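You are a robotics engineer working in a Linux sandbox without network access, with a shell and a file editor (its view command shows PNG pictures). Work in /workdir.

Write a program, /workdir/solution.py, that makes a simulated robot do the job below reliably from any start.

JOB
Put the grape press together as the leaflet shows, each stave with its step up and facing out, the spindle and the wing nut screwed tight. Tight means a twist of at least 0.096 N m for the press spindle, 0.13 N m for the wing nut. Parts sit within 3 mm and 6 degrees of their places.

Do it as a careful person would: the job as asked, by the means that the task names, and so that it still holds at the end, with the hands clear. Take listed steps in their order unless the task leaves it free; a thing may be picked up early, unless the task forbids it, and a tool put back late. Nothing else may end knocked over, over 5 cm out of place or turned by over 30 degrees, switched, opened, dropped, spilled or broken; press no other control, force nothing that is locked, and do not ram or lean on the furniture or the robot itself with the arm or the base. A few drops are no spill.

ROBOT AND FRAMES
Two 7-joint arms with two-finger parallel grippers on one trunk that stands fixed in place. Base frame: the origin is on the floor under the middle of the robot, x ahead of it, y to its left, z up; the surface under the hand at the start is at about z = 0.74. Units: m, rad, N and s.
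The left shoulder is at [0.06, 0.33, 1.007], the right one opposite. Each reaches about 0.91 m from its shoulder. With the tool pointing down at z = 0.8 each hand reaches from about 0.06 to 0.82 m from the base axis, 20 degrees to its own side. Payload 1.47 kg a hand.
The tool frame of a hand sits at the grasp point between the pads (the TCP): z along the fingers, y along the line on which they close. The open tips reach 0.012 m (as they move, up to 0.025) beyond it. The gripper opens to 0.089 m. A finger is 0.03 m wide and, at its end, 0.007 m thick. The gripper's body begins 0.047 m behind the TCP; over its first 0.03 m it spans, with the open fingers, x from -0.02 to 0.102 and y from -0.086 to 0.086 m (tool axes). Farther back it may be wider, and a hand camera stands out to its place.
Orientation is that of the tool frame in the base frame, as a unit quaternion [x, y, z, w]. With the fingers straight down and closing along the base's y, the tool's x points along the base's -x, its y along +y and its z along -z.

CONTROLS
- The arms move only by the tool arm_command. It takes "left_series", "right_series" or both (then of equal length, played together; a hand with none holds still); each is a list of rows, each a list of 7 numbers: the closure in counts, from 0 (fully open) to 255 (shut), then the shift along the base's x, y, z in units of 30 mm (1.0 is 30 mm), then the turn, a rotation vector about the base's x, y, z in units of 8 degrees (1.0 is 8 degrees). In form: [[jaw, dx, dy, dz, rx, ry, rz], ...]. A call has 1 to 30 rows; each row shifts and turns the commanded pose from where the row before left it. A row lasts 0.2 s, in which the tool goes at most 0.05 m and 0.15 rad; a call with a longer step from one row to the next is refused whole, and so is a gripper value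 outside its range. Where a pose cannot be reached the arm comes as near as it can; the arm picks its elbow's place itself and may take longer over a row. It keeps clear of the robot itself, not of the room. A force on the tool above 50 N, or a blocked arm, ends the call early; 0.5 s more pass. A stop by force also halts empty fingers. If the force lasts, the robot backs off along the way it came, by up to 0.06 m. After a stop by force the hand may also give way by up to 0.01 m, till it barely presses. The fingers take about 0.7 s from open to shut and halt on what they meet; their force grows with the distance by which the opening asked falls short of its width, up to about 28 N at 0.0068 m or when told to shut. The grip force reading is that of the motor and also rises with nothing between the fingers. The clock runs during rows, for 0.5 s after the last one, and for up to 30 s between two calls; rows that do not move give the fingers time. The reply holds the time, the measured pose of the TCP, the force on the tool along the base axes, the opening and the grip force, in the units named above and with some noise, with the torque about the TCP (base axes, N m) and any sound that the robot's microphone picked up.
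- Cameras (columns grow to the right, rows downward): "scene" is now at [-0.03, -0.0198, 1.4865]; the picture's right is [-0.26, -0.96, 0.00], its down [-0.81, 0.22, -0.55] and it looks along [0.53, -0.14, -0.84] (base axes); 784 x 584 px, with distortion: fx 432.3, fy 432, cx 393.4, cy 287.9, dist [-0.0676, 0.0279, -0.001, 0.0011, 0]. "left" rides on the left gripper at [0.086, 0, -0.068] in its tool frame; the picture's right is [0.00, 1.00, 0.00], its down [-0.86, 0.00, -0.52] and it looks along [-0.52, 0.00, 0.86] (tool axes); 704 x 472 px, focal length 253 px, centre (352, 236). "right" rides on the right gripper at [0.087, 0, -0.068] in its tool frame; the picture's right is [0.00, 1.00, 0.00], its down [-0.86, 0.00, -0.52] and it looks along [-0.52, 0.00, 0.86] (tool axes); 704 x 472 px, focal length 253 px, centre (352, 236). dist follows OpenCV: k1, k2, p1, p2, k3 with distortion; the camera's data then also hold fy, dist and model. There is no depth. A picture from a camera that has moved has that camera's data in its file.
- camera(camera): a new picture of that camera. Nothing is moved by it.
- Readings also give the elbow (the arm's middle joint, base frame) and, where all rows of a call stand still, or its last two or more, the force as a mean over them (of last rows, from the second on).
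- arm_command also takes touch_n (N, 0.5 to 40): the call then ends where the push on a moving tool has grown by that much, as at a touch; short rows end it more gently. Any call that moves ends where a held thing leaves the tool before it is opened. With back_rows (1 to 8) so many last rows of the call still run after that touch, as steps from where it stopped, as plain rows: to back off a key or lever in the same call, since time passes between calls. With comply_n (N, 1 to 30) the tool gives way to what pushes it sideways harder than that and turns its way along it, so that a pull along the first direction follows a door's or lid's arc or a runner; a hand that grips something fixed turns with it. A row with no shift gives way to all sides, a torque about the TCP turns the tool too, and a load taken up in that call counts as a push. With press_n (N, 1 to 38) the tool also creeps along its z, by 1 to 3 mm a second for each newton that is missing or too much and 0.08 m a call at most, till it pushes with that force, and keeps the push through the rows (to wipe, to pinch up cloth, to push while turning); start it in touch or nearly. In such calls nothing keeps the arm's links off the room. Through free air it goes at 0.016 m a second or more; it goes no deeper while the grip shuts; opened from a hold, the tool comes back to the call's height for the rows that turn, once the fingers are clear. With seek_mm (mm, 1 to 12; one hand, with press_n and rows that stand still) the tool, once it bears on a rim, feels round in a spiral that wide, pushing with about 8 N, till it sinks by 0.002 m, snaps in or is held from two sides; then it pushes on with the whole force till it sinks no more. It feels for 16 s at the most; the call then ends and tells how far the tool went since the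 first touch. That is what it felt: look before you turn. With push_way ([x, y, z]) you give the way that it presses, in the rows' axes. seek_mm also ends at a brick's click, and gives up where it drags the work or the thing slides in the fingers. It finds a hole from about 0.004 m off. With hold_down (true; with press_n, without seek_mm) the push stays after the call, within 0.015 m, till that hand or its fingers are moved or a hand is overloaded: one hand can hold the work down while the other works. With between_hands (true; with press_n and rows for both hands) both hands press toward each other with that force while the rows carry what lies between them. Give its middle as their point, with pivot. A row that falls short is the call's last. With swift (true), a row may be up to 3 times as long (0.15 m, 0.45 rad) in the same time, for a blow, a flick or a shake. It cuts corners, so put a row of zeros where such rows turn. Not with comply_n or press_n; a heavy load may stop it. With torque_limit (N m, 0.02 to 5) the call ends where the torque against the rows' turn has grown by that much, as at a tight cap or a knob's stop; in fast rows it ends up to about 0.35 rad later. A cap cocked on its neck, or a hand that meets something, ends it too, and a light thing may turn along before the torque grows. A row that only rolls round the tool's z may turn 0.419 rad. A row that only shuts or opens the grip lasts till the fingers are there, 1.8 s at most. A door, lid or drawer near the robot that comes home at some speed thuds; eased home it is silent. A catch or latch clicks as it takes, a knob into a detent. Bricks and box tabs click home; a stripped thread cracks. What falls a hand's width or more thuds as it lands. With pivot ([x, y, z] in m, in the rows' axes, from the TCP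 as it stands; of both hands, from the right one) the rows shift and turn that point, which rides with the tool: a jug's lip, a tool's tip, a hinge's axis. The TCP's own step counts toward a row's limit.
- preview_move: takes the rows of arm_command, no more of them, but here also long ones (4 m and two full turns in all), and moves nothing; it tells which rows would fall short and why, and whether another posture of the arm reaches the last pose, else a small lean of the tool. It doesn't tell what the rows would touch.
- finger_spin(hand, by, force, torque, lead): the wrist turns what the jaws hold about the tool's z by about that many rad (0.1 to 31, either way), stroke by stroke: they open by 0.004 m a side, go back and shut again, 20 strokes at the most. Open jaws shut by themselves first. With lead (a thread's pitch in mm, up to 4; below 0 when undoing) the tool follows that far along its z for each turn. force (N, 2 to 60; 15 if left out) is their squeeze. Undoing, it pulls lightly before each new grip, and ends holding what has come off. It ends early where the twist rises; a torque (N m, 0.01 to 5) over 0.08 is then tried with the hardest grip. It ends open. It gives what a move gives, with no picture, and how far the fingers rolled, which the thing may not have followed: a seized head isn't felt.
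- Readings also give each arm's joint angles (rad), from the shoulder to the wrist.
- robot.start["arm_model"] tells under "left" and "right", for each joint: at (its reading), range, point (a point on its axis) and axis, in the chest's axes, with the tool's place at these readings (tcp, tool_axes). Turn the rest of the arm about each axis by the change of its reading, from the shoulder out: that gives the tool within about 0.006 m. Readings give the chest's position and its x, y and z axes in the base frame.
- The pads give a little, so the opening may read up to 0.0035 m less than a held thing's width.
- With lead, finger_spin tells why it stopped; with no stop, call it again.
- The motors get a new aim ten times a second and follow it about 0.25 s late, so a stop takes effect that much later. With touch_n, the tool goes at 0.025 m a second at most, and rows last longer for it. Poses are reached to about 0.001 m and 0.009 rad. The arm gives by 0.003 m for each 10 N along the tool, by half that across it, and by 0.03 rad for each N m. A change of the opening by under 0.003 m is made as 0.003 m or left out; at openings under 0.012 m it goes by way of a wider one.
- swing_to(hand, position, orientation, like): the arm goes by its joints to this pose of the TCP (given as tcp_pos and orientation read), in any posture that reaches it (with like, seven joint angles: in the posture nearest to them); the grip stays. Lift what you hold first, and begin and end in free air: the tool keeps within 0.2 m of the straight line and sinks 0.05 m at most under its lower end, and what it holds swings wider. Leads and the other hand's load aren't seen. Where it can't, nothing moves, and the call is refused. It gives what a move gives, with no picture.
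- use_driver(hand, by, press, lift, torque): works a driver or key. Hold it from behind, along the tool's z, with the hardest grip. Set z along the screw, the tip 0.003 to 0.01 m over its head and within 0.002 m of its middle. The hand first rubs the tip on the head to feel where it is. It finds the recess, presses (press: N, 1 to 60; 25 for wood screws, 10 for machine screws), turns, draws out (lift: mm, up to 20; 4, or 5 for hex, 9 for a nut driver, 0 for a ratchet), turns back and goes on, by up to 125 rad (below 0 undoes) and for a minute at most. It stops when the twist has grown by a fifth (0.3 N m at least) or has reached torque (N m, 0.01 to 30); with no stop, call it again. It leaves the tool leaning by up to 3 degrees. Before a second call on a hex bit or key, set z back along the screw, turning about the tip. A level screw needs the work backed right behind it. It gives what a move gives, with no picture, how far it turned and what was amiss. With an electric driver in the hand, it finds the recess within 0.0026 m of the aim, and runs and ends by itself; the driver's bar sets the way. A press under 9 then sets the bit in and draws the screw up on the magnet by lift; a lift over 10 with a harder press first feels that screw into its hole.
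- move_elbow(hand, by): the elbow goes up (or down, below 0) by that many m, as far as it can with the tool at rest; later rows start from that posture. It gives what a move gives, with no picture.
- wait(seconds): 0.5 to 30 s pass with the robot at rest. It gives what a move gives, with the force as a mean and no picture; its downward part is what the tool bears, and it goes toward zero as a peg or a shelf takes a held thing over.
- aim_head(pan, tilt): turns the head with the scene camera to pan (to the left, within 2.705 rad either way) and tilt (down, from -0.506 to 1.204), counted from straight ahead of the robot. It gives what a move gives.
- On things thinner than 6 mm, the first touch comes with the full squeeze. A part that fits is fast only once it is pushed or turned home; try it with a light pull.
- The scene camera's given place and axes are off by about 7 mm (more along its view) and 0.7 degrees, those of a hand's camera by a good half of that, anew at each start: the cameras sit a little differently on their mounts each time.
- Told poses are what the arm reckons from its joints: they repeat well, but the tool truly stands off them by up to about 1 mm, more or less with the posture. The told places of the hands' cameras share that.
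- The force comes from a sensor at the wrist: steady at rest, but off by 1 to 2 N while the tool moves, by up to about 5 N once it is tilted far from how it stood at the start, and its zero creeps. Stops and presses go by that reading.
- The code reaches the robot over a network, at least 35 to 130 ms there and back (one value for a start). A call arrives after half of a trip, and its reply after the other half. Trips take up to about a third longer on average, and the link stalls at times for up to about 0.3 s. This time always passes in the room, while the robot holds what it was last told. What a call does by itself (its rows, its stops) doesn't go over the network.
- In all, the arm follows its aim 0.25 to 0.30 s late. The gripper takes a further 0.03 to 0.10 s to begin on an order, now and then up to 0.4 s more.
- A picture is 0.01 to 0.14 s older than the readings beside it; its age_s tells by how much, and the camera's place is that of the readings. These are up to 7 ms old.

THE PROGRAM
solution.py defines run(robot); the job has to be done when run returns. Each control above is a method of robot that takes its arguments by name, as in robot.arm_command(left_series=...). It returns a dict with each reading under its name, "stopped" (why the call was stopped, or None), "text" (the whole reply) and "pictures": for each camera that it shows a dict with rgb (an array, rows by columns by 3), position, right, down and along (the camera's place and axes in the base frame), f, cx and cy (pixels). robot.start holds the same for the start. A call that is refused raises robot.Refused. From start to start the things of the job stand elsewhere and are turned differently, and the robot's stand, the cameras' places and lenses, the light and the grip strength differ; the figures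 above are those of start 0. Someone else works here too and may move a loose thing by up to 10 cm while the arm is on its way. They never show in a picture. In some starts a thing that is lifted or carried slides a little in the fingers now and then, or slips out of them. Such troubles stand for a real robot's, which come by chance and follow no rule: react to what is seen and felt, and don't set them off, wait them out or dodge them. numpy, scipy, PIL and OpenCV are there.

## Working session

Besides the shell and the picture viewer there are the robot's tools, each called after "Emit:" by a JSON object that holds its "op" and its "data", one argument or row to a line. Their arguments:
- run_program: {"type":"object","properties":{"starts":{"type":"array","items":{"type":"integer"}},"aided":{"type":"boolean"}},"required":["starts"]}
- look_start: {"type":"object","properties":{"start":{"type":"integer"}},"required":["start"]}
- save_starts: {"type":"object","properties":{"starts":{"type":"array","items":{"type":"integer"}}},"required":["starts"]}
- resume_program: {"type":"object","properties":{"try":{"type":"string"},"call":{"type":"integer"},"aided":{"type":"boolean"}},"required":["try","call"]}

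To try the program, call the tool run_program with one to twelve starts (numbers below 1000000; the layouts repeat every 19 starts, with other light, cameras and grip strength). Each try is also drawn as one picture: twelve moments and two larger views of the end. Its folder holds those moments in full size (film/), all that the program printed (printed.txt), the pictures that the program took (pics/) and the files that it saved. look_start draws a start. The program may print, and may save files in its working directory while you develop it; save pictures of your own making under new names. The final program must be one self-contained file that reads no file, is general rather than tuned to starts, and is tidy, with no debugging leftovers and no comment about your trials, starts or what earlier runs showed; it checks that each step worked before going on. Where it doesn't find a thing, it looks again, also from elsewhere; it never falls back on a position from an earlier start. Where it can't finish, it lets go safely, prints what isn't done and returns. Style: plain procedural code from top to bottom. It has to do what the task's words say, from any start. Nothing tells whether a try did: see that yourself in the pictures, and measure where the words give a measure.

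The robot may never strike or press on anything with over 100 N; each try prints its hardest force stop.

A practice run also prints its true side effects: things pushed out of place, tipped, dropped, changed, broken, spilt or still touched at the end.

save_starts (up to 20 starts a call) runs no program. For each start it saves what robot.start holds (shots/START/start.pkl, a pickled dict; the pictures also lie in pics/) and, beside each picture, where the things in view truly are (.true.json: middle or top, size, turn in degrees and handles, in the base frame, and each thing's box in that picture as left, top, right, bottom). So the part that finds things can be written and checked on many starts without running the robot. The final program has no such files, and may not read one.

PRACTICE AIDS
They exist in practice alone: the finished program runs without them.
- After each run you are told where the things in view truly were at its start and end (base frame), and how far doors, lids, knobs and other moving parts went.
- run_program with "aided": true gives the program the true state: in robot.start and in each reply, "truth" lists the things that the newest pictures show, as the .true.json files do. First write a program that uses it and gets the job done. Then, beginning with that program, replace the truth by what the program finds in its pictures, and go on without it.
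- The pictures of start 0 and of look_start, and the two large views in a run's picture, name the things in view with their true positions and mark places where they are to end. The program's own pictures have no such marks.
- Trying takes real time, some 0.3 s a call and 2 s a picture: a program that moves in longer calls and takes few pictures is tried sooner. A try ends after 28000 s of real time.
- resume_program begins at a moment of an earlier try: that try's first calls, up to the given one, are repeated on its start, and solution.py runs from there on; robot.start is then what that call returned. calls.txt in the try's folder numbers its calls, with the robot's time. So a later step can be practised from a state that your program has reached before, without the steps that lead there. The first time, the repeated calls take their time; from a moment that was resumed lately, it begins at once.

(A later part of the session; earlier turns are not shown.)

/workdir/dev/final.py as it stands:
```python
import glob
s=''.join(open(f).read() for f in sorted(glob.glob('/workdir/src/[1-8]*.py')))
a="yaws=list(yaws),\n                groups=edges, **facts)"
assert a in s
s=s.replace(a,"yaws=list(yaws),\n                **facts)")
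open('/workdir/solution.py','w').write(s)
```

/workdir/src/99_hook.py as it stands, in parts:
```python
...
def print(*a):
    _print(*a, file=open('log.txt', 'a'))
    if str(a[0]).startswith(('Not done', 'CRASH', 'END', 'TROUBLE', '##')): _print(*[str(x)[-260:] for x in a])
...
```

View /workdir/pics/m.png

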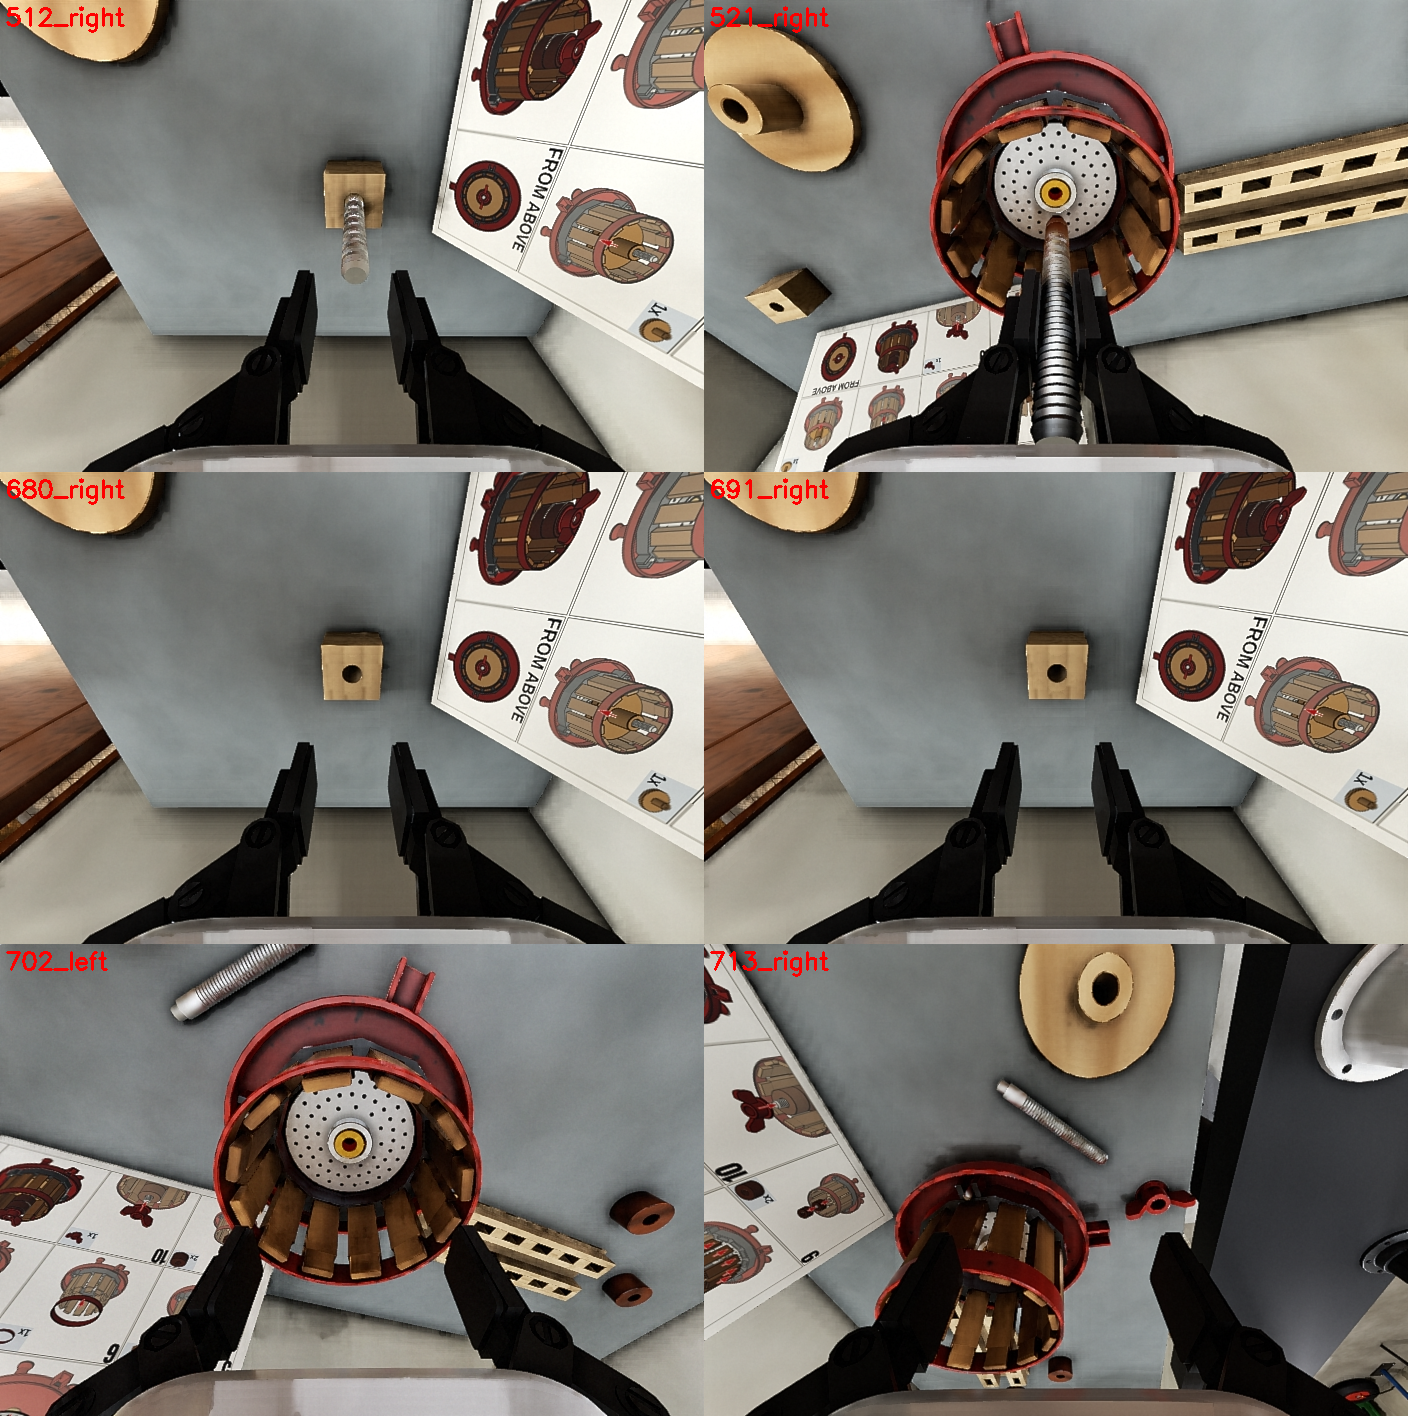

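```bash
cd /workdir && grep -n "def see_load" -A40 solution.py; grep -n "^def bring" -A32 solution.py; grep -n "^def set_in" -A60 solution.py; grep -n "^def fetch" -A40 solution.py; grep -n "^def grasp" -A40 solution.py; grep -n "^SPINDLE" -A14 solution.py; ls dev; cat build.sh
```

```text
957:def see_load(view):
958-    """Notes how far the held part has slid and sagged in the fingers."""
959-    load = state[view["hand"]]["load"]
960-    tips = view["tool"] @ pose_of((0, 0, tip_depth(load["part"]["width"])))
961-    lie = inverse(tips) @ view["tool"] @ load["held"]
962-    held = joined("load", [(load["part"], lie)])
963-    slack, sags = (SAGGING, (0, 2)) if abs(lie[1, 3]) > 0.03 else (PINCHED, (0,))
964-    starts = [tips @ pose_of((x, 0, z), roll=sag * np.sign(lie[1, 3]))
965-              for x in np.arange(-2, 3) * 0.0025 for z in np.arange(7) * 0.0025 for sag in sags]
966-    pose, seen = max((fit([view], held, start, slack) for start in starts),
967-                     key=lambda found: found[1] - 10 * np.linalg.norm((found[0] - tips)[:3, 3]))
968-    if seen < 0.5:
969-        raise Trouble(f"the {load['part']['name']} sits oddly in the fingers")
970-    load["held"] = inverse(view["tool"]) @ pose @ lie
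971-
972-
973-def load_solids(view):
974-    load = state[view["hand"]]["load"]
975-    return moved_solids(view["tool"] @ load["held"], load["part"]["solids"]) if load else []
976-
977-
978-def see_press(view, solids=()):
979-    """Notes where the press stands, as this arm reckons it in its present posture."""
980-    arm, press, solids = state[view["hand"]], joined("press", state["built"]), [*load_solids(view), *solids]
981-    slack = [*LYING[:5], 0.003 if len(state["built"]) > 2 else 1e-5]
982-    pose, best = None, 0.35
983-    for span, turns, doubt in ((0.003, [0], 0), (0.11, range(-14, 15, 2), 0.1)):
984-        if best < 0.5:
985-            start = best_near(view, press, levelled(view["hand"], arm["press"]), span, turns=turns, solids=solids)
986-            found, seen = fit([view], press, start, slack, solids)
987-            if seen - doubt > best:
988-                pose, best = found, seen
989-    if pose is None:
990-        raise Trouble("the press isn't seen")
991-    shift = apart(pose, state["press"])
992-    state["press"] = arm["press"] = pose
993-    if shift > 0.01:
994-        raise Trouble("the press has been moved")
995-
996-
997-def goal_for(hand, seat):
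1002:def bring(hand, seat, entry):
1003-    """Carries the held part over its seat and looks."""
1004-    travel(hand, shifted(goal_for(hand, seat), z=entry + 0.03))
1005-    view = look(hand)
1006-    if state[hand]["load"]["part"] is not SPINDLE:
1007-        see_load(view)
1008-    see_press(view)
1009-
1010-
1011-def touch_down(hand, goal):
1012-    """Lowers the held part till it bears, which is due at the goal, and notes how far it has slid in the fingers."""
1013-    if not move(hand, shifted(goal, z=-0.006), step=0.002, touch_n=4):
1014-        load = state[hand]["load"]
1015-        load["held"] = load["held"] @ pose_of((0, 0, goal[2, 3] - tool(hand)[2, 3]))
1016-    rise(hand, 0.008, step=0.004)
1017-
1018-
1019-def slide_home(hand, level, doubt):
1020-    """Lowers the held part till the tool is at about this level, more firmly where the part sticks."""
1021-    for force in (7, 10, 15, 20):
1022-        sink(hand, level - 0.002, step=0.0015, touch_n=force)
1023-        if tool(hand)[2, 3] < level + doubt:
1024-            return
1025-
1026-
1027-def set_in(hand, goal, entry, play, doubt=0.003):
1028-    """Lowers the held part to the goal. Where it stops at the entry, that high over it, tries places round about."""
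1029-    foot, tried = state[hand]["load"]["held"][:3, 3], []
1030-    offsets = grid(np.zeros(3), 4 * play, play / 3)
1031-    oddness = np.linalg.norm(offsets / [1.5, 1, 1], axis=1) / play
1032-    move(hand, shifted(goal, z=entry + 0.008), step=0.003, touch_n=3)
1033-    for offset in offsets[oddness.argsort()[:(oddness < 3.2).sum()]]:
1034-        wanted = carry(goal, foot + offset)[:2]
1027:def set_in(hand, goal, entry, play, doubt=0.003):
1028-    """Lowers the held part to the goal. Where it stops at the entry, that high over it, tries places round about."""
1029-    foot, tried = state[hand]["load"]["held"][:3, 3], []
1030-    offsets = grid(np.zeros(3), 4 * play, play / 3)
1031-    oddness = np.linalg.norm(offsets / [1.5, 1, 1], axis=1) / play
1032-    move(hand, shifted(goal, z=entry + 0.008), step=0.003, touch_n=3)
1033-    for offset in offsets[oddness.argsort()[:(oddness < 3.2).sum()]]:
1034-        wanted = carry(goal, foot + offset)[:2]
1035-        if any(np.linalg.norm(wanted - place) < play for place in tried):
1036-            continue
1037-        if tried:
1038-            rise(hand, 0.006, step=0.004)
1039-        move(hand, shifted(state[hand]["aim"], *(wanted - carry(tool(hand), foot)[:2])), step=0.003)
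1040-        sink(hand, goal[2, 3] + max(entry - 0.008, -0.002), step=0.001, touch_n=4)
1041-        if not entry or tool(hand)[2, 3] < goal[2, 3] + entry - 1.6 * doubt:
1042-            slide_home(hand, goal[2, 3], doubt)
1043-            return
1044-        tried.append(carry(tool(hand), foot)[:2])
1045-    raise Trouble(f"the {state[hand]['load']['part']['name']} doesn't go in")
1046-
1047-
1048-def confirm(hand, part, seat):
1049-    """Checks in a picture, if need be from other sides, that the part sits in its seat, and notes it as built in."""
1050-    move(hand, eased(hand, shifted(state[hand]["aim"], z=0.05)))
1051-    for turn in (None, 70, -70):
1052-        view = look_over(hand, state["press"] @ seat, turn) if turn else look(hand)
1053-        see_press(view, moved_solids(state["press"] @ seat, part["solids"]))
1054-        wanted = state["press"] @ seat
1055-        pose = stands_at(view, part, wanted, 0.48)
1056-        if part is STAVE and stands_at(view, part, wanted @ pose_of(yaw=180), 0.58) is not None:
1057-            raise Trouble("the stave's step faces inward")
1058-        if pose is not None and apart(pose, wanted) < 0.005 and abs(yaw_of(inverse(wanted) @ pose)) < 15:
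1059-            state["built"].append((part, inverse(state["press"]) @ pose))
1060-            state[hand]["due"] = None
1061-            return
1062-    raise Trouble(f"the {part['name']} isn't seen in its seat")
1063-
1064-
1065-def built_in(part, seat):
1066-    return any(other is part and np.linalg.norm((pose - seat)[:3, 3]) < 0.01 for other, pose in state["built"])
1067-
1068-
1069-def seats_at(height, turns=ROUND):
1070-    return [pose_of((0, 0, height), turn) for turn in turns]
1071-
1072-
1073-def put_on(part, seats, entry, play, short=0.0):
1074-    """Puts a part into its seat. The hand can't follow it the last short way, on which it drifts toward the hand."""
1075-    if built_in(part, seats[0]):
1076-        return
1077-    hand, thing = fetch(part, seats)
1078-    seat = best_seat(hand, state[hand]["load"]["held"], seats)[1]
1079-    state[hand]["due"] = part, seat
1080-    bring(hand, seat, entry)
1081-    drift = pose_of((0, short * state[hand]["load"]["held"][1, 3], 0))
1082-    set_in(hand, shifted(goal_for(hand, seat) @ drift, z=short), entry - short, play)
1083-    forget(thing)
1084-    let_go(hand)
1085-    confirm(hand, part, seat)
1086-
1087-
940:def fetch(sought, seats, part=None, at=np.eye(4), depth=0.0):
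941-    """Finds a loose thing and picks it up, or the part that stands at a place in it. Gives the hand and the thing."""
942-    part = part or sought
943-    if state["misses"] >= 2:
944-        state["misses"] = 0
945-        for thing in notes_on(sought)[:1]:
946-            forget(thing)
947-        recover(sought)
948-    for _ in range(6):
949-        thing = find(sought)
950-        hand, grip = choose_grip(thing, part, thing["pose"] @ at, seats)
951-        if sight(hand, thing, thing["pose"] @ at @ grip, part["width"] + 0.02):
952-            grasp(hand, part, thing["pose"] @ at, grip, depth)
953-            return hand, thing
954-    raise Trouble(f"the {part['name']} wasn't seen clearly")
955-
956-
957-def see_load(view):
958-    """Notes how far the held part has slid and sagged in the fingers."""
959-    load = state[view["hand"]]["load"]
960-    tips = view["tool"] @ pose_of((0, 0, tip_depth(load["part"]["width"])))
961-    lie = inverse(tips) @ view["tool"] @ load["held"]
962-    held = joined("load", [(load["part"], lie)])
963-    slack, sags = (SAGGING, (0, 2)) if abs(lie[1, 3]) > 0.03 else (PINCHED, (0,))
964-    starts = [tips @ pose_of((x, 0, z), roll=sag * np.sign(lie[1, 3]))
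965-              for x in np.arange(-2, 3) * 0.0025 for z in np.arange(7) * 0.0025 for sag in sags]
966-    pose, seen = max((fit([view], held, start, slack) for start in starts),
967-                     key=lambda found: found[1] - 10 * np.linalg.norm((found[0] - tips)[:3, 3]))
968-    if seen < 0.5:
969-        raise Trouble(f"the {load['part']['name']} sits oddly in the fingers")
970-    load["held"] = inverse(view["tool"]) @ pose @ lie
971-
972-
973-def load_solids(view):
974-    load = state[view["hand"]]["load"]
975-    return moved_solids(view["tool"] @ load["held"], load["part"]["solids"]) if load else []
976-
977-
978-def see_press(view, solids=()):
979-    """Notes where the press stands, as this arm reckons it in its present posture."""
980-    arm, press, solids = state[view["hand"]], joined("press", state["built"]), [*load_solids(view), *solids]
916:def grasp(hand, part, pose, grip, depth=0.0):
917-    """Goes down round the part at this pose, shuts the jaws and lifts it, out of a hole of that depth."""
918-    goal = pose @ grip
919-    free = all(move(hand, shifted(goal, z=height), step=step, touch_n=force)
920-               for height, step, force in ((0.04, 0.015, 8), (0.01, 0.005, 4), (0, 0.003, 4)))
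921-    error = inverse(tool(hand)) @ goal
922-    if free:
923-        set_jaws(hand, 0)
924-    if abs(reading(hand, "grip_width") - part["width"]) > min(0.004, part["width"] / 2):
925-        state["misses"] += 1
926-        raise Trouble(f"the fingers missed the {part['name']}")
927-    state["misses"] = 0
928-    held = nudge([error[0, 3], 0, error[2, 3], 0, error[0, 2], 0]) @ inverse(grip)
929-    state[hand]["load"] = dict(part=part, held=held, home=pose, depth=depth)
930-    if not rise(hand, depth + 0.02, step=0.008):
931-        raise Trouble(f"the {part['name']} is stuck")
932-
933-
934-def let_go(hand):
935-    state[hand]["load"] = None
936-    set_jaws(hand, min(FULL_OPENING, reading(hand, "grip_width") + 0.01))
937-    rise(hand, 0.025, step=0.01)
938-
939-
940-def fetch(sought, seats, part=None, at=np.eye(4), depth=0.0):
941-    """Finds a loose thing and picks it up, or the part that stands at a place in it. Gives the hand and the thing."""
942-    part = part or sought
943-    if state["misses"] >= 2:
944-        state["misses"] = 0
945-        for thing in notes_on(sought)[:1]:
946-            forget(thing)
947-        recover(sought)
948-    for _ in range(6):
949-        thing = find(sought)
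950-        hand, grip = choose_grip(thing, part, thing["pose"] @ at, seats)
951-        if sight(hand, thing, thing["pose"] @ at @ grip, part["width"] + 0.02):
952-            grasp(hand, part, thing["pose"] @ at, grip, depth)
953-            return hand, thing
954-    raise Trouble(f"the {part['name']} wasn't seen clearly")
955-
956-
236:SPINDLE = shape(
237-    "spindle",
238-    [ring(0.00605, 0.1403), ring(0.006, 0)], [cylinder(0.0078, 0.010, 0.139), cylinder(0.006, 0, 0.010)],
239-    bulk=cylinder(0.008, 0, 0.1403), steel=True, width=0.016, grips=[pinch(0, 0.076, facing) for facing in ROUND],
240-    lies=lies(range(360), 0.016, 0.008, 0.005, (0.074, 0.048, 0.092, 0.027, 0.116)), tilt=150, round=True,
241-    berth=0.06, side_edges=[flanks(0.006, 0, 0.01).repeat(2, 0), flanks(0.008, 0.01, 0.139)[::2],
242-                            flanks(0.008, 0.129, 0.139), ridges(0.034, 0.11, 0.006), ridges(0.11, 0.137, 0.002)])
243-
244-STAND = shape(
245-    "spindle's stand",
246-    [ring(0.026, 0.0465, 4), ring(0.0088, 0.0465), ring(0.00605, 0.1473)],
247-    [cylinder(0.008, 0, 0.145)], yaws=range(-45, 45, 6), bulk=cylinder(0.035, 0, 0.148))
248-
249-EMPTY_STAND = shape("empty stand", [ring(0.026, 0.0465, 4)], bulk=cylinder(0.035, 0, 0.047))
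250-
ba.py
cal.pkl
cam.py
e1.py
e10.py
e11.py
e2.py
e3.py
e4.py
e5.py
e6.py
e7.py
e8.py
e9.py
ends.py
final.py
found.pkl
hunt.py
lib0.py
m0.pkl
margins.py
meas.py
mkcases.py
mont.py
rack.pkl
resume.py
sub.py
t.py
t1.py
t10.py
t11.py
t12.py
t13.py
t14.py
t15.py
t16.py
t17.py
t18.py
t19.py
t2.py
t20.py
t21.py
t22.py
t23.py
t24.py
t25.py
t26.py
t27.py
t28.py
t29.py
t3.py
t30.py
t31.py
t32.py
t33.py
t34.py
t35.py
t36.py
t37.py
t38.py
t39.py
t4.py
t40.py
t41.py
t42.py
t43.py
t44.py
t45.py
t46.py
t47.py
t48.py
t49.py
t5.py
t50.py
t51.py
t52.py
t53.py
t6.py
t60.py
t61.py
t62.py
t63.py
t64.py
t7.py
t8.py
t9.py
th.py
th2.py
th3.py
th4.py
th5.py
th6.py
x1.py
x_drop1.py
x_drop2.py
x_fall1.py
x_fall2.py
x_fall3.py
x_fall4.py
x_hoop.py
x_lim.py
x_off.py
x_ph.py
x_plate.py
x_plate2.py
x_sp.py
x_swing.py
#!/bin/bash
# build.sh dev|final
cd /workdir
if [ "$1" = final ]; then python3 dev/final.py; else cat src/*.py > solution.py; fi
python3 -c "import ast;ast.parse(open('/workdir/solution.py').read())" && wc -l solution.py
```

```bash
cd /workdir && python3 - <<'E'
import cv2,numpy as np,glob,json,re
ims=[]
for r in sorted(glob.glob('runs/055_start*'))+['runs/053_start197']:
    fs=sorted(glob.glob(r+'/pics/*_*.png'),key=lambda f:int(f.split('/')[-1].split('_')[0]))
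    # the first right picture after the last run of left pictures between 480 and 640
    names=[f.split('/')[-1] for f in fs]
    print(r,[n[:-4] for n in names if 470<int(n.split('_')[0])<680])
E
```

```text
runs/055_start206 ['475_left', '485_left', '489_left', '499_left', '509_left', '513_left', '523_left', '533_left', '537_left', '546_left', '557_left', '561_left', '570_left', '579_left', '584_right', '593_right', '655_right', '664_right', '673_right', '679_left']
runs/055_start207 ['478_left', '483_left', '492_left', '500_left', '506_right', '515_right', '577_right', '587_right', '595_right', '601_left', '614_left', '619_left', '628_left', '636_left', '642_left', '651_left', '659_left', '664_right', '674_right']
runs/055_start208 ['473_left', '484_left', '488_left', '497_left', '505_left', '511_right', '520_right', '578_right', '591_right', '602_right', '607_right', '616_right', '625_right', '631_left', '640_left', '648_left', '654_left', '663_left', '671_left', '675_left']
runs/055_start209 ['483_right', '492_right', '500_right', '505_right', '514_right', '572_right', '581_right', '590_right', '596_left', '605_left', '626_left', '631_left', '640_left', '664_left', '669_right', '678_right']
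runs/055_start210 ['472_right', '481_right', '539_right', '548_right', '556_right', '563_left', '572_left', '580_left', '585_left', '595_left', '603_left', '608_right', '617_right']
runs/055_start211 ['480_right', '506_right', '511_left', '520_left', '537_left', '541_left', '551_left', '561_left', '565_left', '574_left', '585_left', '589_left', '598_left', '609_left', '613_left', '622_left', '630_left', '635_right', '645_right']
runs/055_start212 ['475_left', '492_left', '496_left', '505_left', '556_left', '560_left', '569_left', '578_left', '583_right', '592_right', '649_right', '658_right', '667_right', '673_left']
runs/055_start213 ['473_left', '477_left', '487_left', '497_left', '501_left', '511_left', '521_left', '525_left', '535_left', '545_left', '549_left', '558_left', '590_left', '595_left', '604_left', '612_left', '617_right', '627_right']
runs/055_start214 ['485_left', '489_left', '499_left', '507_left', '512_right', '521_right']
runs/055_start215 ['480_left', '484_left', '497_left', '506_left', '526_left', '530_left', '539_left', '550_left', '554_left', '563_left', '574_left', '578_left', '587_left', '597_left', '602_left', '611_left', '631_left', '635_left', '644_left', '652_left', '657_right', '667_right']
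runs/053_start197 ['471_left', '482_left', '486_left', '495_left', '515_left', '519_left', '528_left', '539_left', '543_left', '552_left', '563_left', '567_left', '576_left', '605_left', '609_left', '618_left', '627_left', '632_right', '641_right']
```

```bash
cd /workdir && python3 - <<'E'
import cv2,numpy as np
L=[('055_start206',593),('055_start207',515),('055_start208',520),('055_start209',514),('055_start210',481),('055_start211',645),('055_start212',592),('055_start213',627),('055_start215',667),('055_start214',521),('055_start214',903),('053_start197',641)]
ims=[]
for r,n in L:
    im=cv2.imread(f'runs/{r}/pics/{n}_right.png')[130:472,270:440]
    im=cv2.resize(im,None,fx=1.5,fy=1.5,interpolation=cv2.INTER_CUBIC)
    ims.append(cv2.putText(im,f'{r[-3:]}/{n}',(5,20),0,0.7,(0,255,0),2))
cv2.imwrite('pics/m.png',np.vstack([np.hstack(ims[i:i+6]) for i in range(0,12,6)]))
E
```

```text
(no output)
```

View /workdir/pics/m.png

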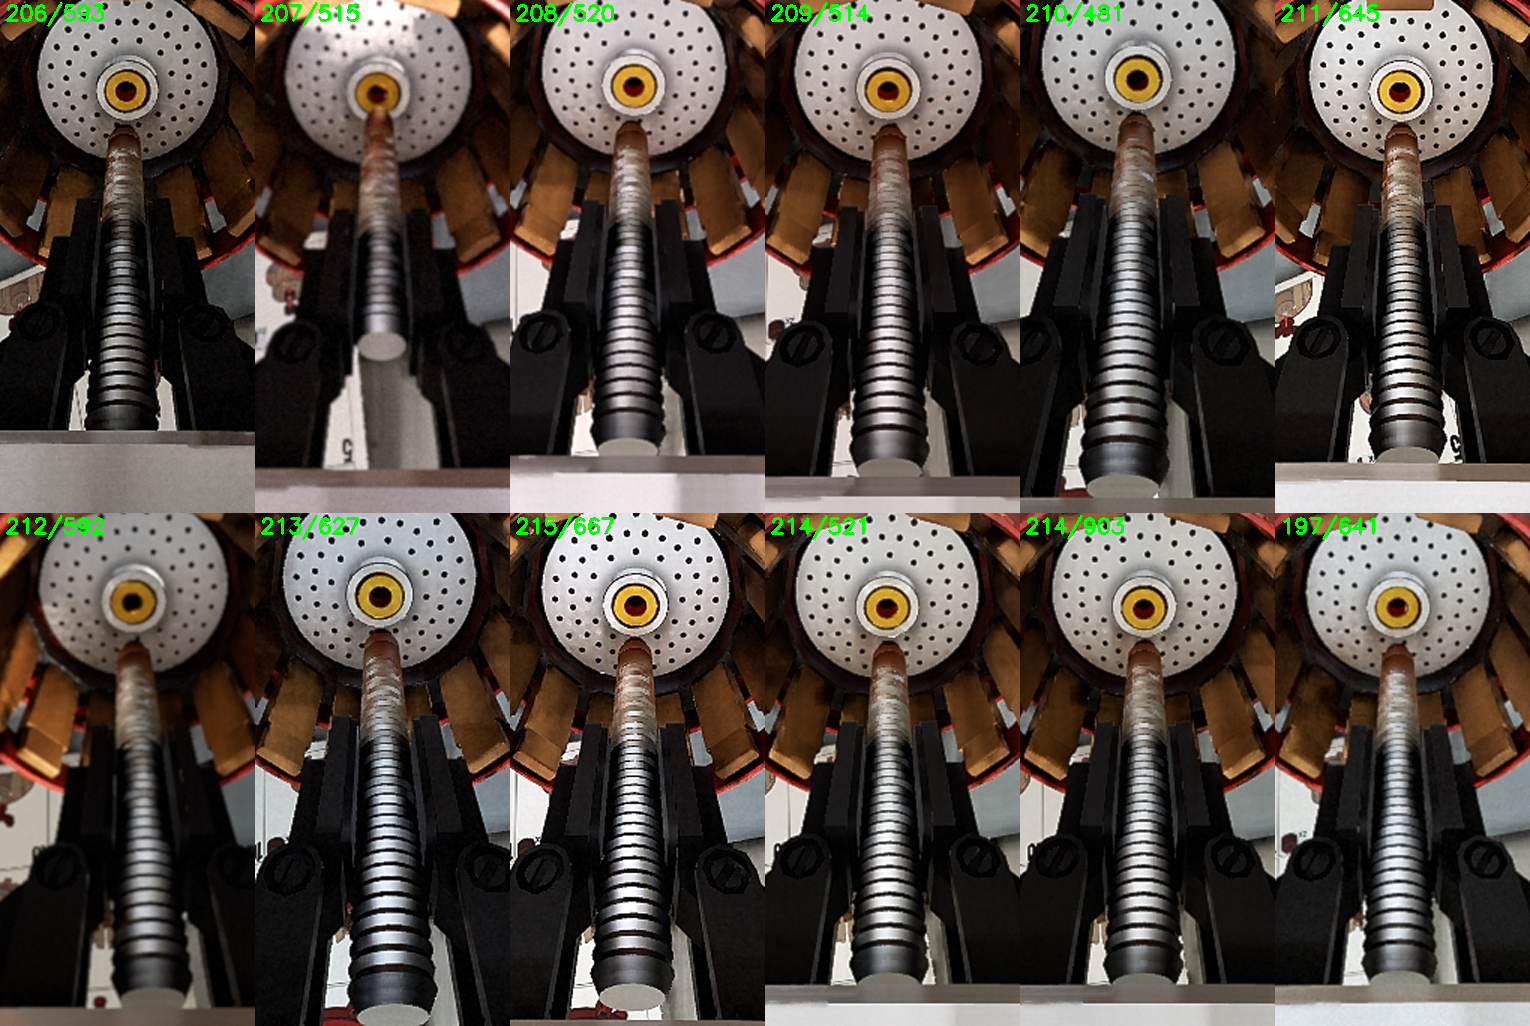

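```bash
cd /workdir; cat dev/resume.py; ls src; cat src/*dev* 2>/dev/null | head -80; ls runs/053_start197 runs/054_start197; grep -n -i "spindle" runs/053_start197/printed.txt | head -30
```

```text
import sys,pickle,glob,base64,zlib
run,key=sys.argv[1:3]
D=pickle.load(open(f'/workdir/runs/{run}/dev.pkl','rb'))
k=[k for k in D['snaps'] if (key.startswith('c') and key[1:].isdigit() and k[0]==int(key[1:])) or key in k[2]][0]; blob=D['snaps'][k]
s=''.join(open(f).read() for f in sorted(glob.glob('/workdir/src/*.py')))
s=s.replace('#RESUME',f'RESUME = ({k[0]}, {k[1]}, {base64.b64encode(zlib.compress(blob)).decode()!r})')
if len(sys.argv)>3: s+=open(sys.argv[3]).read()
open('/workdir/solution.py','w').write(s); print(run,k)
10_head.py
20_shapes.py
30_vision.py
40_motion.py
50_find.py
60_handle.py
65_fallen.py
70_job.py
99_hook.py
runs/053_start197:
calls.txt
dev.pkl
film
film.png
log.txt
pics
printed.txt
solution.py

runs/054_start197:
calls.txt
dev.pkl
film
film.png
log.txt
pics
printed.txt
solution.py
1:TROUBLE c597 the thread of the spindle didn't catch
2:TROUBLE c699 the fingers missed the spindle
3:TROUBLE c710 the fingers missed the spindle
4:## hunt v742 spindle [736.1 -144.2 750.2|-153.8 t51.6] 0.32 z0.62
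5:## hunt v760 spindle [304.5 -115.5 744.2|-179.8 t89.5] 0.28 z-0.01
6:## hunt v779 spindle [714.2 79.3 751.5|170.8 t89.4] 0.45 z0.01
8:TROUBLE c784 the fingers missed the spindle
9:## hunt v813 spindle [732.1 -144.1 745.0|97.4 t49.0] 0.31 z0.66
10:## hunt v832 spindle [310.9 -193.5 769.1|-154.8 t85.3] 0.24 z0.08
11:## hunt v850 spindle [712.0 65.4 752.0|170.4 t89.9] 0.45 z-0.00
12:## hunt v869 spindle [701.5 -192.5 747.8|0.4 t84.0] 0.34 z0.11
13:## hunt v898 spindle [305.8 -230.6 742.8|-45.7 t89.3] 0.24 z0.01
14:## hunt v917 spindle [739.9 211.7 752.2|170.3 t90.0] 0.41 z0.00
15:## hunt v936 spindle [618.3 -602.5 745.9|-170.5 t68.8] 0.60 z0.36
```

```bash
cd /workdir && grep -n "^def move" -A32 solution.py; grep -n "^def sink" -A14 solution.py; grep -n "^def rise" -A10 solution.py; grep -n "^def turn" -A16 solution.py; grep -n "^def play" -A30 solution.py; grep -n "^PITCH" solution.py; sed -n 1103,1125p solution.py; grep -n "^IN_STAND" solution.py; grep -n "^def sight" -A32 solution.py
```

```text
128:def moved(pose, edges):
129-    return np.c_[carry(pose, edges[:, :3]), edges[:, 3:] @ pose[:3, :3].T]
130-
131-
132:def moved_solids(pose, solids):
133-    result = []
134-    for solid in solids:
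135-        normals = solid[:, :3] @ pose[:3, :3].T
136-        result.append(np.c_[normals, solid[:, 3] + normals @ pose[:3, 3]])
137-    return result
138-
139-
140-def shape(name, edges, solids=(), yaws=(0,), **facts):
141-    """A part: its edges, a thinned set of them for searching, the solids that can hide them, and its turns."""
142-    thinned = [edge[np.linspace(0, len(edge) - 1, min(len(edge), 28)).astype(int)] for edge in edges]
143-    return dict(name=name, edges=np.vstack(edges), sparse=np.vstack(thinned), solids=list(solids), yaws=list(yaws),
144-                **facts)
145-
146-
147-def height_of(part):
148-    return part["bulk"][-2, 3]
149-
150-
151-def joined(name, members):
152-    """One shape of several parts, each with its pose."""
153-    return shape(name, [moved(pose, part["edges"]) for part, pose in members],
154-                 [solid for part, pose in members for solid in moved_solids(pose, part["solids"])])
155-
156-
157-def pinch(x, z, facing, lean=0.0, turn=0.0):
158-    """A grip, as the pose of the point between the fingertips in the part's frame."""
159-    return pose_of(yaw=turn) @ aim((x, 0, z), facing, lean)
160-
161-
162-def lies(turns, width, radius, depth, heights, lean=30, slant=0):
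163-    """Ways for a part to lie, each with the turn that brings its underside to x, that radius from its axis.
164-
--
610:def move(hand, goal, step=0.03, **options):
611-    """Moves the tool along a straight line. Tells whether it got there without being stopped."""
612-    start = state[hand]["aim"]
613-    change = np.r_[(goal - start)[:3, 3], Rotation.from_matrix(goal[:3, :3] @ start[:3, :3].T).as_rotvec()]
614-    count = min(28, int(max(np.linalg.norm(change[:3]) / step, np.linalg.norm(change[3:]) / 0.12)) + 1)
615-    return play(hand, [change / count] * count, **options)
616-
617-
618-def rise(hand, height, **options):
619-    return move(hand, shifted(state[hand]["aim"], z=height), **options)
620-
621-
622-def sink(hand, level, **options):
623-    return rise(hand, level - state[hand]["aim"][2, 3], **options)
624-
625-
626-def set_jaws(hand, width):
627-    state[hand]["jaw"] = int(np.clip(round(255 * (1 - width / FULL_OPENING)), 0, 255))
628-    play(hand, [np.zeros(6)])
629-
630-
631-def eased(hand, pose):
632-    """The pose, leant about the lowest point of the hand and its load as far as it takes to reach it."""
633-    pivot = pose[:3, 3] - [0, 0, hang(hand)]
634-    for lean in range(0, 46, 3):
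635-        turn = np.radians(lean) * heading(bearing(hand, pose) - 90)
636-        leant = nudge(np.r_[pivot, turn]) @ shifted(pose, *-pivot)
637-        if reaches(hand, leant):
638-            return leant
639-    return pose
640-
641-
642-def aloft(hand, pose):
622:def sink(hand, level, **options):
623-    return rise(hand, level - state[hand]["aim"][2, 3], **options)
624-
625-
626-def set_jaws(hand, width):
627-    state[hand]["jaw"] = int(np.clip(round(255 * (1 - width / FULL_OPENING)), 0, 255))
628-    play(hand, [np.zeros(6)])
629-
630-
631-def eased(hand, pose):
632-    """The pose, leant about the lowest point of the hand and its load as far as it takes to reach it."""
633-    pivot = pose[:3, 3] - [0, 0, hang(hand)]
634-    for lean in range(0, 46, 3):
635-        turn = np.radians(lean) * heading(bearing(hand, pose) - 90)
636-        leant = nudge(np.r_[pivot, turn]) @ shifted(pose, *-pivot)
618:def rise(hand, height, **options):
619-    return move(hand, shifted(state[hand]["aim"], z=height), **options)
620-
621-
622-def sink(hand, level, **options):
623-    return rise(hand, level - state[hand]["aim"][2, 3], **options)
624-
625-
626-def set_jaws(hand, width):
627-    state[hand]["jaw"] = int(np.clip(round(255 * (1 - width / FULL_OPENING)), 0, 255))
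628-    play(hand, [np.zeros(6)])
1377:def turn(hand, angle, **options):
1378-    """Turns the tool clockwise about the upright, following the thread."""
1379-    count = int(np.ceil(abs(angle) / 15))
1380-    return play(hand, [np.array([0, 0, -PITCH * angle / 360, 0, 0, -np.radians(angle)]) / count] * count, **options)
1381-
1382-
1383-def stroke(hand, limit):
1384-    """Screws by half a turn, the last of it in small steps. Tells whether the twist has reached the limit."""
1385-    end, twists = yaw_of(state[hand]["aim"]) - 180, [-1.0, -1.0, -1.0]
1386-    turn(hand, 180, torque_limit=0.08)
1387-    while np.mean(sorted(twists)[-3:]) < limit:
1388-        rest = wrap(yaw_of(state[hand]["aim"]) - end - 90) + 90
1389-        if rest < 0.5:
1390-            return False
1391-        turn(hand, min(rest, 4))
1392-        twists.append(reading(hand, "ft_torque")[2])
1393-    return True
594:def play(hand, rows, **options):
595-    """Runs rows of a shift and a rotation vector, then rests. Tells whether they ran to their end."""
596-    series = [[state[hand]["jaw"], *np.divide(row[:3], 0.03).tolist(), *(np.degrees(row[3:]) / 8).tolist()]
597-              for row in [*rows, np.zeros(6), np.zeros(6)]]
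598-    reply = call("arm_command", **{f"{hand}_series": series}, **options)
599-    start, total = state[hand]["aim"], np.sum([np.zeros(6), *rows], axis=0)
600-    if reply["stopped"] and total[:3].any():
601-        total *= np.clip((tool(hand) - start)[:3, 3] @ total[:3] / (total[:3] @ total[:3]), 0, 1)
602-    commanded = pose_of(start[:3, 3]) @ nudge(total) @ shifted(start, *-start[:3, 3])
603-    if "now the measured one" in reply["text"] or abs(commanded - tool(hand)).max() > 0.03:
604-        commanded = tool(hand)
605-    state[hand].update(aim=commanded, settled=True)
606-    check_hold(hand)
607-    return not reply["stopped"]
608-
609-
610-def move(hand, goal, step=0.03, **options):
611-    """Moves the tool along a straight line. Tells whether it got there without being stopped."""
612-    start = state[hand]["aim"]
613-    change = np.r_[(goal - start)[:3, 3], Rotation.from_matrix(goal[:3, :3] @ start[:3, :3].T).as_rotvec()]
614-    count = min(28, int(max(np.linalg.norm(change[:3]) / step, np.linalg.norm(change[3:]) / 0.12)) + 1)
615-    return play(hand, [change / count] * count, **options)
616-
617-
618-def rise(hand, height, **options):
619-    return move(hand, shifted(state[hand]["aim"], z=height), **options)
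620-
621-
622-def sink(hand, level, **options):
623-    return rise(hand, level - state[hand]["aim"][2, 3], **options)
624-
1373:PITCH = 0.002
def free_hand(hand):
    """Puts what the hand holds back, or else aside, and opens it. A part that has left it may be in its seat."""
    load, due = state[hand]["load"], state[hand]["due"]
    near = due and apart(tool(hand), state["press"]) < 0.13
    state[hand]["due"] = None
    if load and attempt(put_down, hand, load["home"], load["depth"]) and state[hand]["load"]:
        put_down(hand, clear_spot(hand, load["part"], np.eye(4), [inverse(load["held"])]), 0)
    if state[hand]["jaw"] == 255:
        let_go(hand)
    if near and not load:
        confirm(hand, *due)

# ---------------------------------------------------------------- a part that has fallen

SIDES = np.float32(Rotation.random(300, random_state=0).apply([0, 0, 1]))
FLIPS = np.array([np.eye(3)] * 12 + [np.diag(2 * axis - 1) for axis in np.eye(3)])
CHANCE = np.random.default_rng(0)


def all_round(part):
    """The part with its edges on all sides, counted from its middle, and how well they show from each of the SIDES."""
    edges = np.vstack([part["sparse"], *part.get("side_edges", [])])
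    edges = edges[np.linspace(0, len(edges) - 1, min(len(edges), 170)).astype(int)]
1374:IN_STAND = pose_of((0, 0, 0.007))
899:def sight(hand, thing, goal, opening):
900-    """Looks at a thing from over its grip and notes its exact pose. Gives the view, or None if it isn't there."""
901-    travel(hand, shifted(goal, z=0.075))
902-    set_jaws(hand, opening)
903-    view = look(hand)
904-    pose, seen = refit(view, thing["part"], levelled(hand, thing["pose"]), 0.006, solids_about(but=thing))
905-    sightings = scan(view, thing["part"], thing["pose"], 0.13, but=thing) if seen < 0.55 else []
906-    if sightings:
907-        thing["pose"] = sightings[0][1]
908-    elif seen > 0.45:
909-        change, thing["pose"] = inverse(thing["pose"]) @ pose, pose
910-        return view if apart(change, np.eye(4)) < 0.02 and abs(yaw_of(change)) < 20 else None
911-    else:
912-        forget(thing)
913-    return None
914-
915-
916-def grasp(hand, part, pose, grip, depth=0.0):
917-    """Goes down round the part at this pose, shuts the jaws and lifts it, out of a hole of that depth."""
918-    goal = pose @ grip
919-    free = all(move(hand, shifted(goal, z=height), step=step, touch_n=force)
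920-               for height, step, force in ((0.04, 0.015, 8), (0.01, 0.005, 4), (0, 0.003, 4)))
921-    error = inverse(tool(hand)) @ goal
922-    if free:
923-        set_jaws(hand, 0)
924-    if abs(reading(hand, "grip_width") - part["width"]) > min(0.004, part["width"] / 2):
925-        state["misses"] += 1
926-        raise Trouble(f"the fingers missed the {part['name']}")
927-    state["misses"] = 0
928-    held = nudge([error[0, 3], 0, error[2, 3], 0, error[0, 2], 0]) @ inverse(grip)
929-    state[hand]["load"] = dict(part=part, held=held, home=pose, depth=depth)
930-    if not rise(hand, depth + 0.02, step=0.008):
931-        raise Trouble(f"the {part['name']} is stuck")
```

```bash
cd /workdir && cat src/99_hook.py; grep -n -E "^c?(57[6-9]|58[0-9]|59[0-9]|60[0-9]|61[0-9]) " runs/053_start197/log.txt | cut -c1-330 | head -60; head -3 runs/053_start197/log.txt | cut -c1-300
```

```text
# ---------------------------------------------------------------- dev hook
import pickle, time, copy, inspect, traceback
np.set_printoptions(suppress=True, linewidth=200, precision=1)
DEV = dict(calls=0, views=[], snaps={}, poses={})
_print = print
def print(*a):
    _print(*a, file=open('log.txt', 'a'))
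    if str(a[0]).startswith(('Not done', 'CRASH', 'END', 'TROUBLE', '##')): _print(*[str(x)[-260:] for x in a])
_ti = Trouble.__init__
def _init(self, m):
    _ti(self, m); print('TROUBLE c%d' % DEV['calls'], m, *([_mm(tool(state['last']))] if 'slipped' in m else []))
Trouble.__init__ = _init
RESUME = None
#RESUME
def _mm(p): return '[%s|%.1f t%.1f]' % (' '.join('%.1f' % v for v in p[:3, 3] * 1000), yaw_of(p), tilt_of(p))
def _who():
    return '/'.join(list(dict.fromkeys(f.function for f in inspect.stack(0)[2:8][::-1] if not f.function.startswith(('_', '<')) and f.function not in ('play', 'call', 'run', 'move', 'f')))[-2:])
_call = call
def call(control, **a):
    try:
        r = _call(control, **a)
    except robot.Refused as e:
        print('REFUSED', control, str(e)[:300]); raise
    DEV['calls'] += 1
    h = a.get('hand') or ('left' if 'left_series' in a else 'right')
    DEV['poses'][DEV['calls']] = (h, tool(h), r[h + '_wrist_force'], r[h + '_ft_torque'])
    if control != 'wait':
        ex = [l for l in r['text'].split('\n') if not l.startswith(('left_', 'right_', 'chest', 'head', 'time', 'stops so', 'left joints', 'right joints')) and 'mean force' not in l]
        ex = [e.replace("; the commanded pose now lies on the row's line, as far along as the tool got", '').replace('the force on the tool changed by as much as was asked', 'TOUCH') for e in ex]
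        print(' c%d %.0f %s %s %s F%s T%s w%.1f %s' % (DEV['calls'], r['time'], h[0], _who(), _mm(tool(h)), r[h + '_wrist_force'], r[h + '_ft_torque'], r[h + '_grip_width'] * 1000, ex or ''))
    return r
_make_view = make_view
def make_view(hand, picture, width):
    v = _make_view(hand, picture, width); DEV['calls'] += 1; v['n'] = DEV['calls']
    DEV['views'].append(dict(hand=hand, n=v['n'], who=_who(), w=width, mount=state[hand]['mount'].copy(), camera=state[hand]['camera'],
        picture={k: (cv2.imencode('.jpg', np.asarray(x), [cv2.IMWRITE_JPEG_QUALITY, 97, cv2.IMWRITE_JPEG_SAMPLING_FACTOR, cv2.IMWRITE_JPEG_SAMPLING_FACTOR_444])[1] if k == 'rgb' else x) for k, x in picture.items()}, fits=[],
        things=[(t['part']['name'], t['pose'].copy()) for t in things_about()], slots=list(state.get('slots', []))))
    v['dev'] = DEV['views'][-1]
    return v
_fit = fit
def fit(views, part, start, *a, **k):
    p, q = _fit(views, part, start, *a, **k)
    if part['name'] == 'load': DEV['seen'] = max(DEV.get('seen', 0), q); return p, q
    views[-1]['dev']['fits'].append((part['name'], p.copy(), q, _who()))
    if q > 0.55 or 'scan' not in _who():
        print('   FIT v%d %s %s %s q%.2f moved %s' % (views[-1]['n'], _who(), part['name'], _mm(p), q, _mm(inverse(start) @ p)))
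    return p, q
_set_in = set_in
def set_in(hand, goal, *a, **k):
    c = DEV['calls']; name = state[hand]['load']['part']['name']
    try:
        return _set_in(hand, goal, *a, **k)
    finally:
        print('  SET', name, hand, 'calls', DEV['calls'] - c, 'off', (inverse(goal) @ tool(hand))[:3, 3] * 1000 * [1, 1, -1])
_stands_at = stands_at
def stands_at(view, part, pose, least):
    p = _stands_at(view, part, pose, least)
    if least == 0.58: print('  BACK %.2f' % agreement(view, part, refit(view, part, pose, 0.002, solids_about())[0], view['solids'] + solids_about()))
    elif p is None: print('## doubt c%d' % DEV['calls'], part['name'], least)
    return p
_touch_down = touch_down
def touch_down(hand, goal):
    held = state[hand]['load']['held']; _touch_down(hand, goal)
    print('  RIM', hand, '%.1f' % ((state[hand]['load']['held'] - held)[2, 3] * 1000))
_see_load = see_load
def see_load(view):
    load = state[view['hand']]['load']; held = load['held']
    DEV['seen'] = 0
    try: _see_load(view)
    finally: print('  SEEN', load['part']['name'], '%.2f' % DEV['seen'])
    print('  HELD', load['part']['name'], (load['held'] - held)[:3, 3] * 1000, 'tilt %.1f' % tilt_of(inverse(held) @ load['held']))
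_hunt = hunt
def hunt(views, part, centre, span):
    s, p = _hunt(views, part, centre, span)
    print(('## ' if span < 0.1 else '') + 'hunt v%d %s %s %.2f z%.2f' % (views[-1]['n'], part['name'], _mm(p), s, p[2, 2]))
    DEV.setdefault('hunts', []).append((part['name'], [v['n'] for v in views], centre, span, s, p, pickle.dumps({k: v for k, v in state.items() if k != 'reading'})))
    return s, p
_apart = apart
def apart(a, b):
    if inspect.currentframe().f_back.f_code.co_name == 'centre_top_hoop': print('## hoop off', (a - b)[:3, 3] * 1000, 'base', _mm(b))
    return _apart(a, b)
_clear_spot = clear_spot
def clear_spot(hand, part, rest, grips):
    p = _clear_spot(hand, part, rest, grips); print('## spot', hand, _mm(p), 'tool', _mm(p @ grips[0]), 'wt %.0f' % wrist_turn(hand, p @ grips[0]))
    return p
_run = run
def run(r):
    global begin
    t = time.process_time()
    def logged(i, name, step, args):
        key = '%02d %s %s' % (i, name, args[0] if step is fill_pocket else '')
        def f(*a):
            print('STEP', key, 'call', DEV['calls'], 'cpu %.0f' % (time.process_time() - t))
            DEV['snaps'][(DEV['calls'], i, key)] = pickle.dumps({k: v for k, v in state.items() if k != 'reading'})
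            pickle.dump(DEV, open('dev.pkl', 'wb')) if i in (3, 15) else 0
            step(*a)
        return name, f, args
    STEPS[:] = [logged(i, *s) for i, s in enumerate(STEPS)]
    if RESUME:
        import base64, zlib
        DEV['calls'], i, blob = RESUME
        def begin():
            state.update(pickle.loads(zlib.decompress(base64.b64decode(blob)))); state['reading'] = r.start
            for h in HANDS: state[h].setdefault('due', None)
            state.setdefault('lost', tool(state['last'])); state.setdefault('misses', 0)
            known = {p['name']: p for p in globals().values() if isinstance(p, dict) and 'sparse' in p}
            known['stave rack'] = state['rack'] = rack_with(state['slots'])
            for th in state['loose']: th['part'] = known.get(th['part']['name'], th['part'])
            state['built'] = [(known[p['name']], s) for p, s in state['built']]
        STEPS[:] = STEPS[i:]
        if 'experiment' in globals(): STEPS[:] = [('experiment', experiment, ())]
    try:
        _run(r)
    except Exception as e:
        print('TB', traceback.format_exc()); print('CRASH', repr(e))
    print('END calls', DEV['calls'], 'cpu %.0f' % (time.process_time() - t))
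    pickle.dump(DEV, open('dev.pkl', 'wb'))
STEP 00 the search for the parts  call 0 cpu 0
 c1 4 l travel/swing [300.0 360.0 1100.3|-0.0 t0.2] F[-0.2, 0.1, 0.0] T[-0.01, -0.02, 0.01] w88.9 
 c2 8 r travel/swing [420.3 -99.9 1060.1|0.2 t25.1] F[-0.5, -0.1, -0.3] T[0.01, -0.09, 0.01] w88.9 
```

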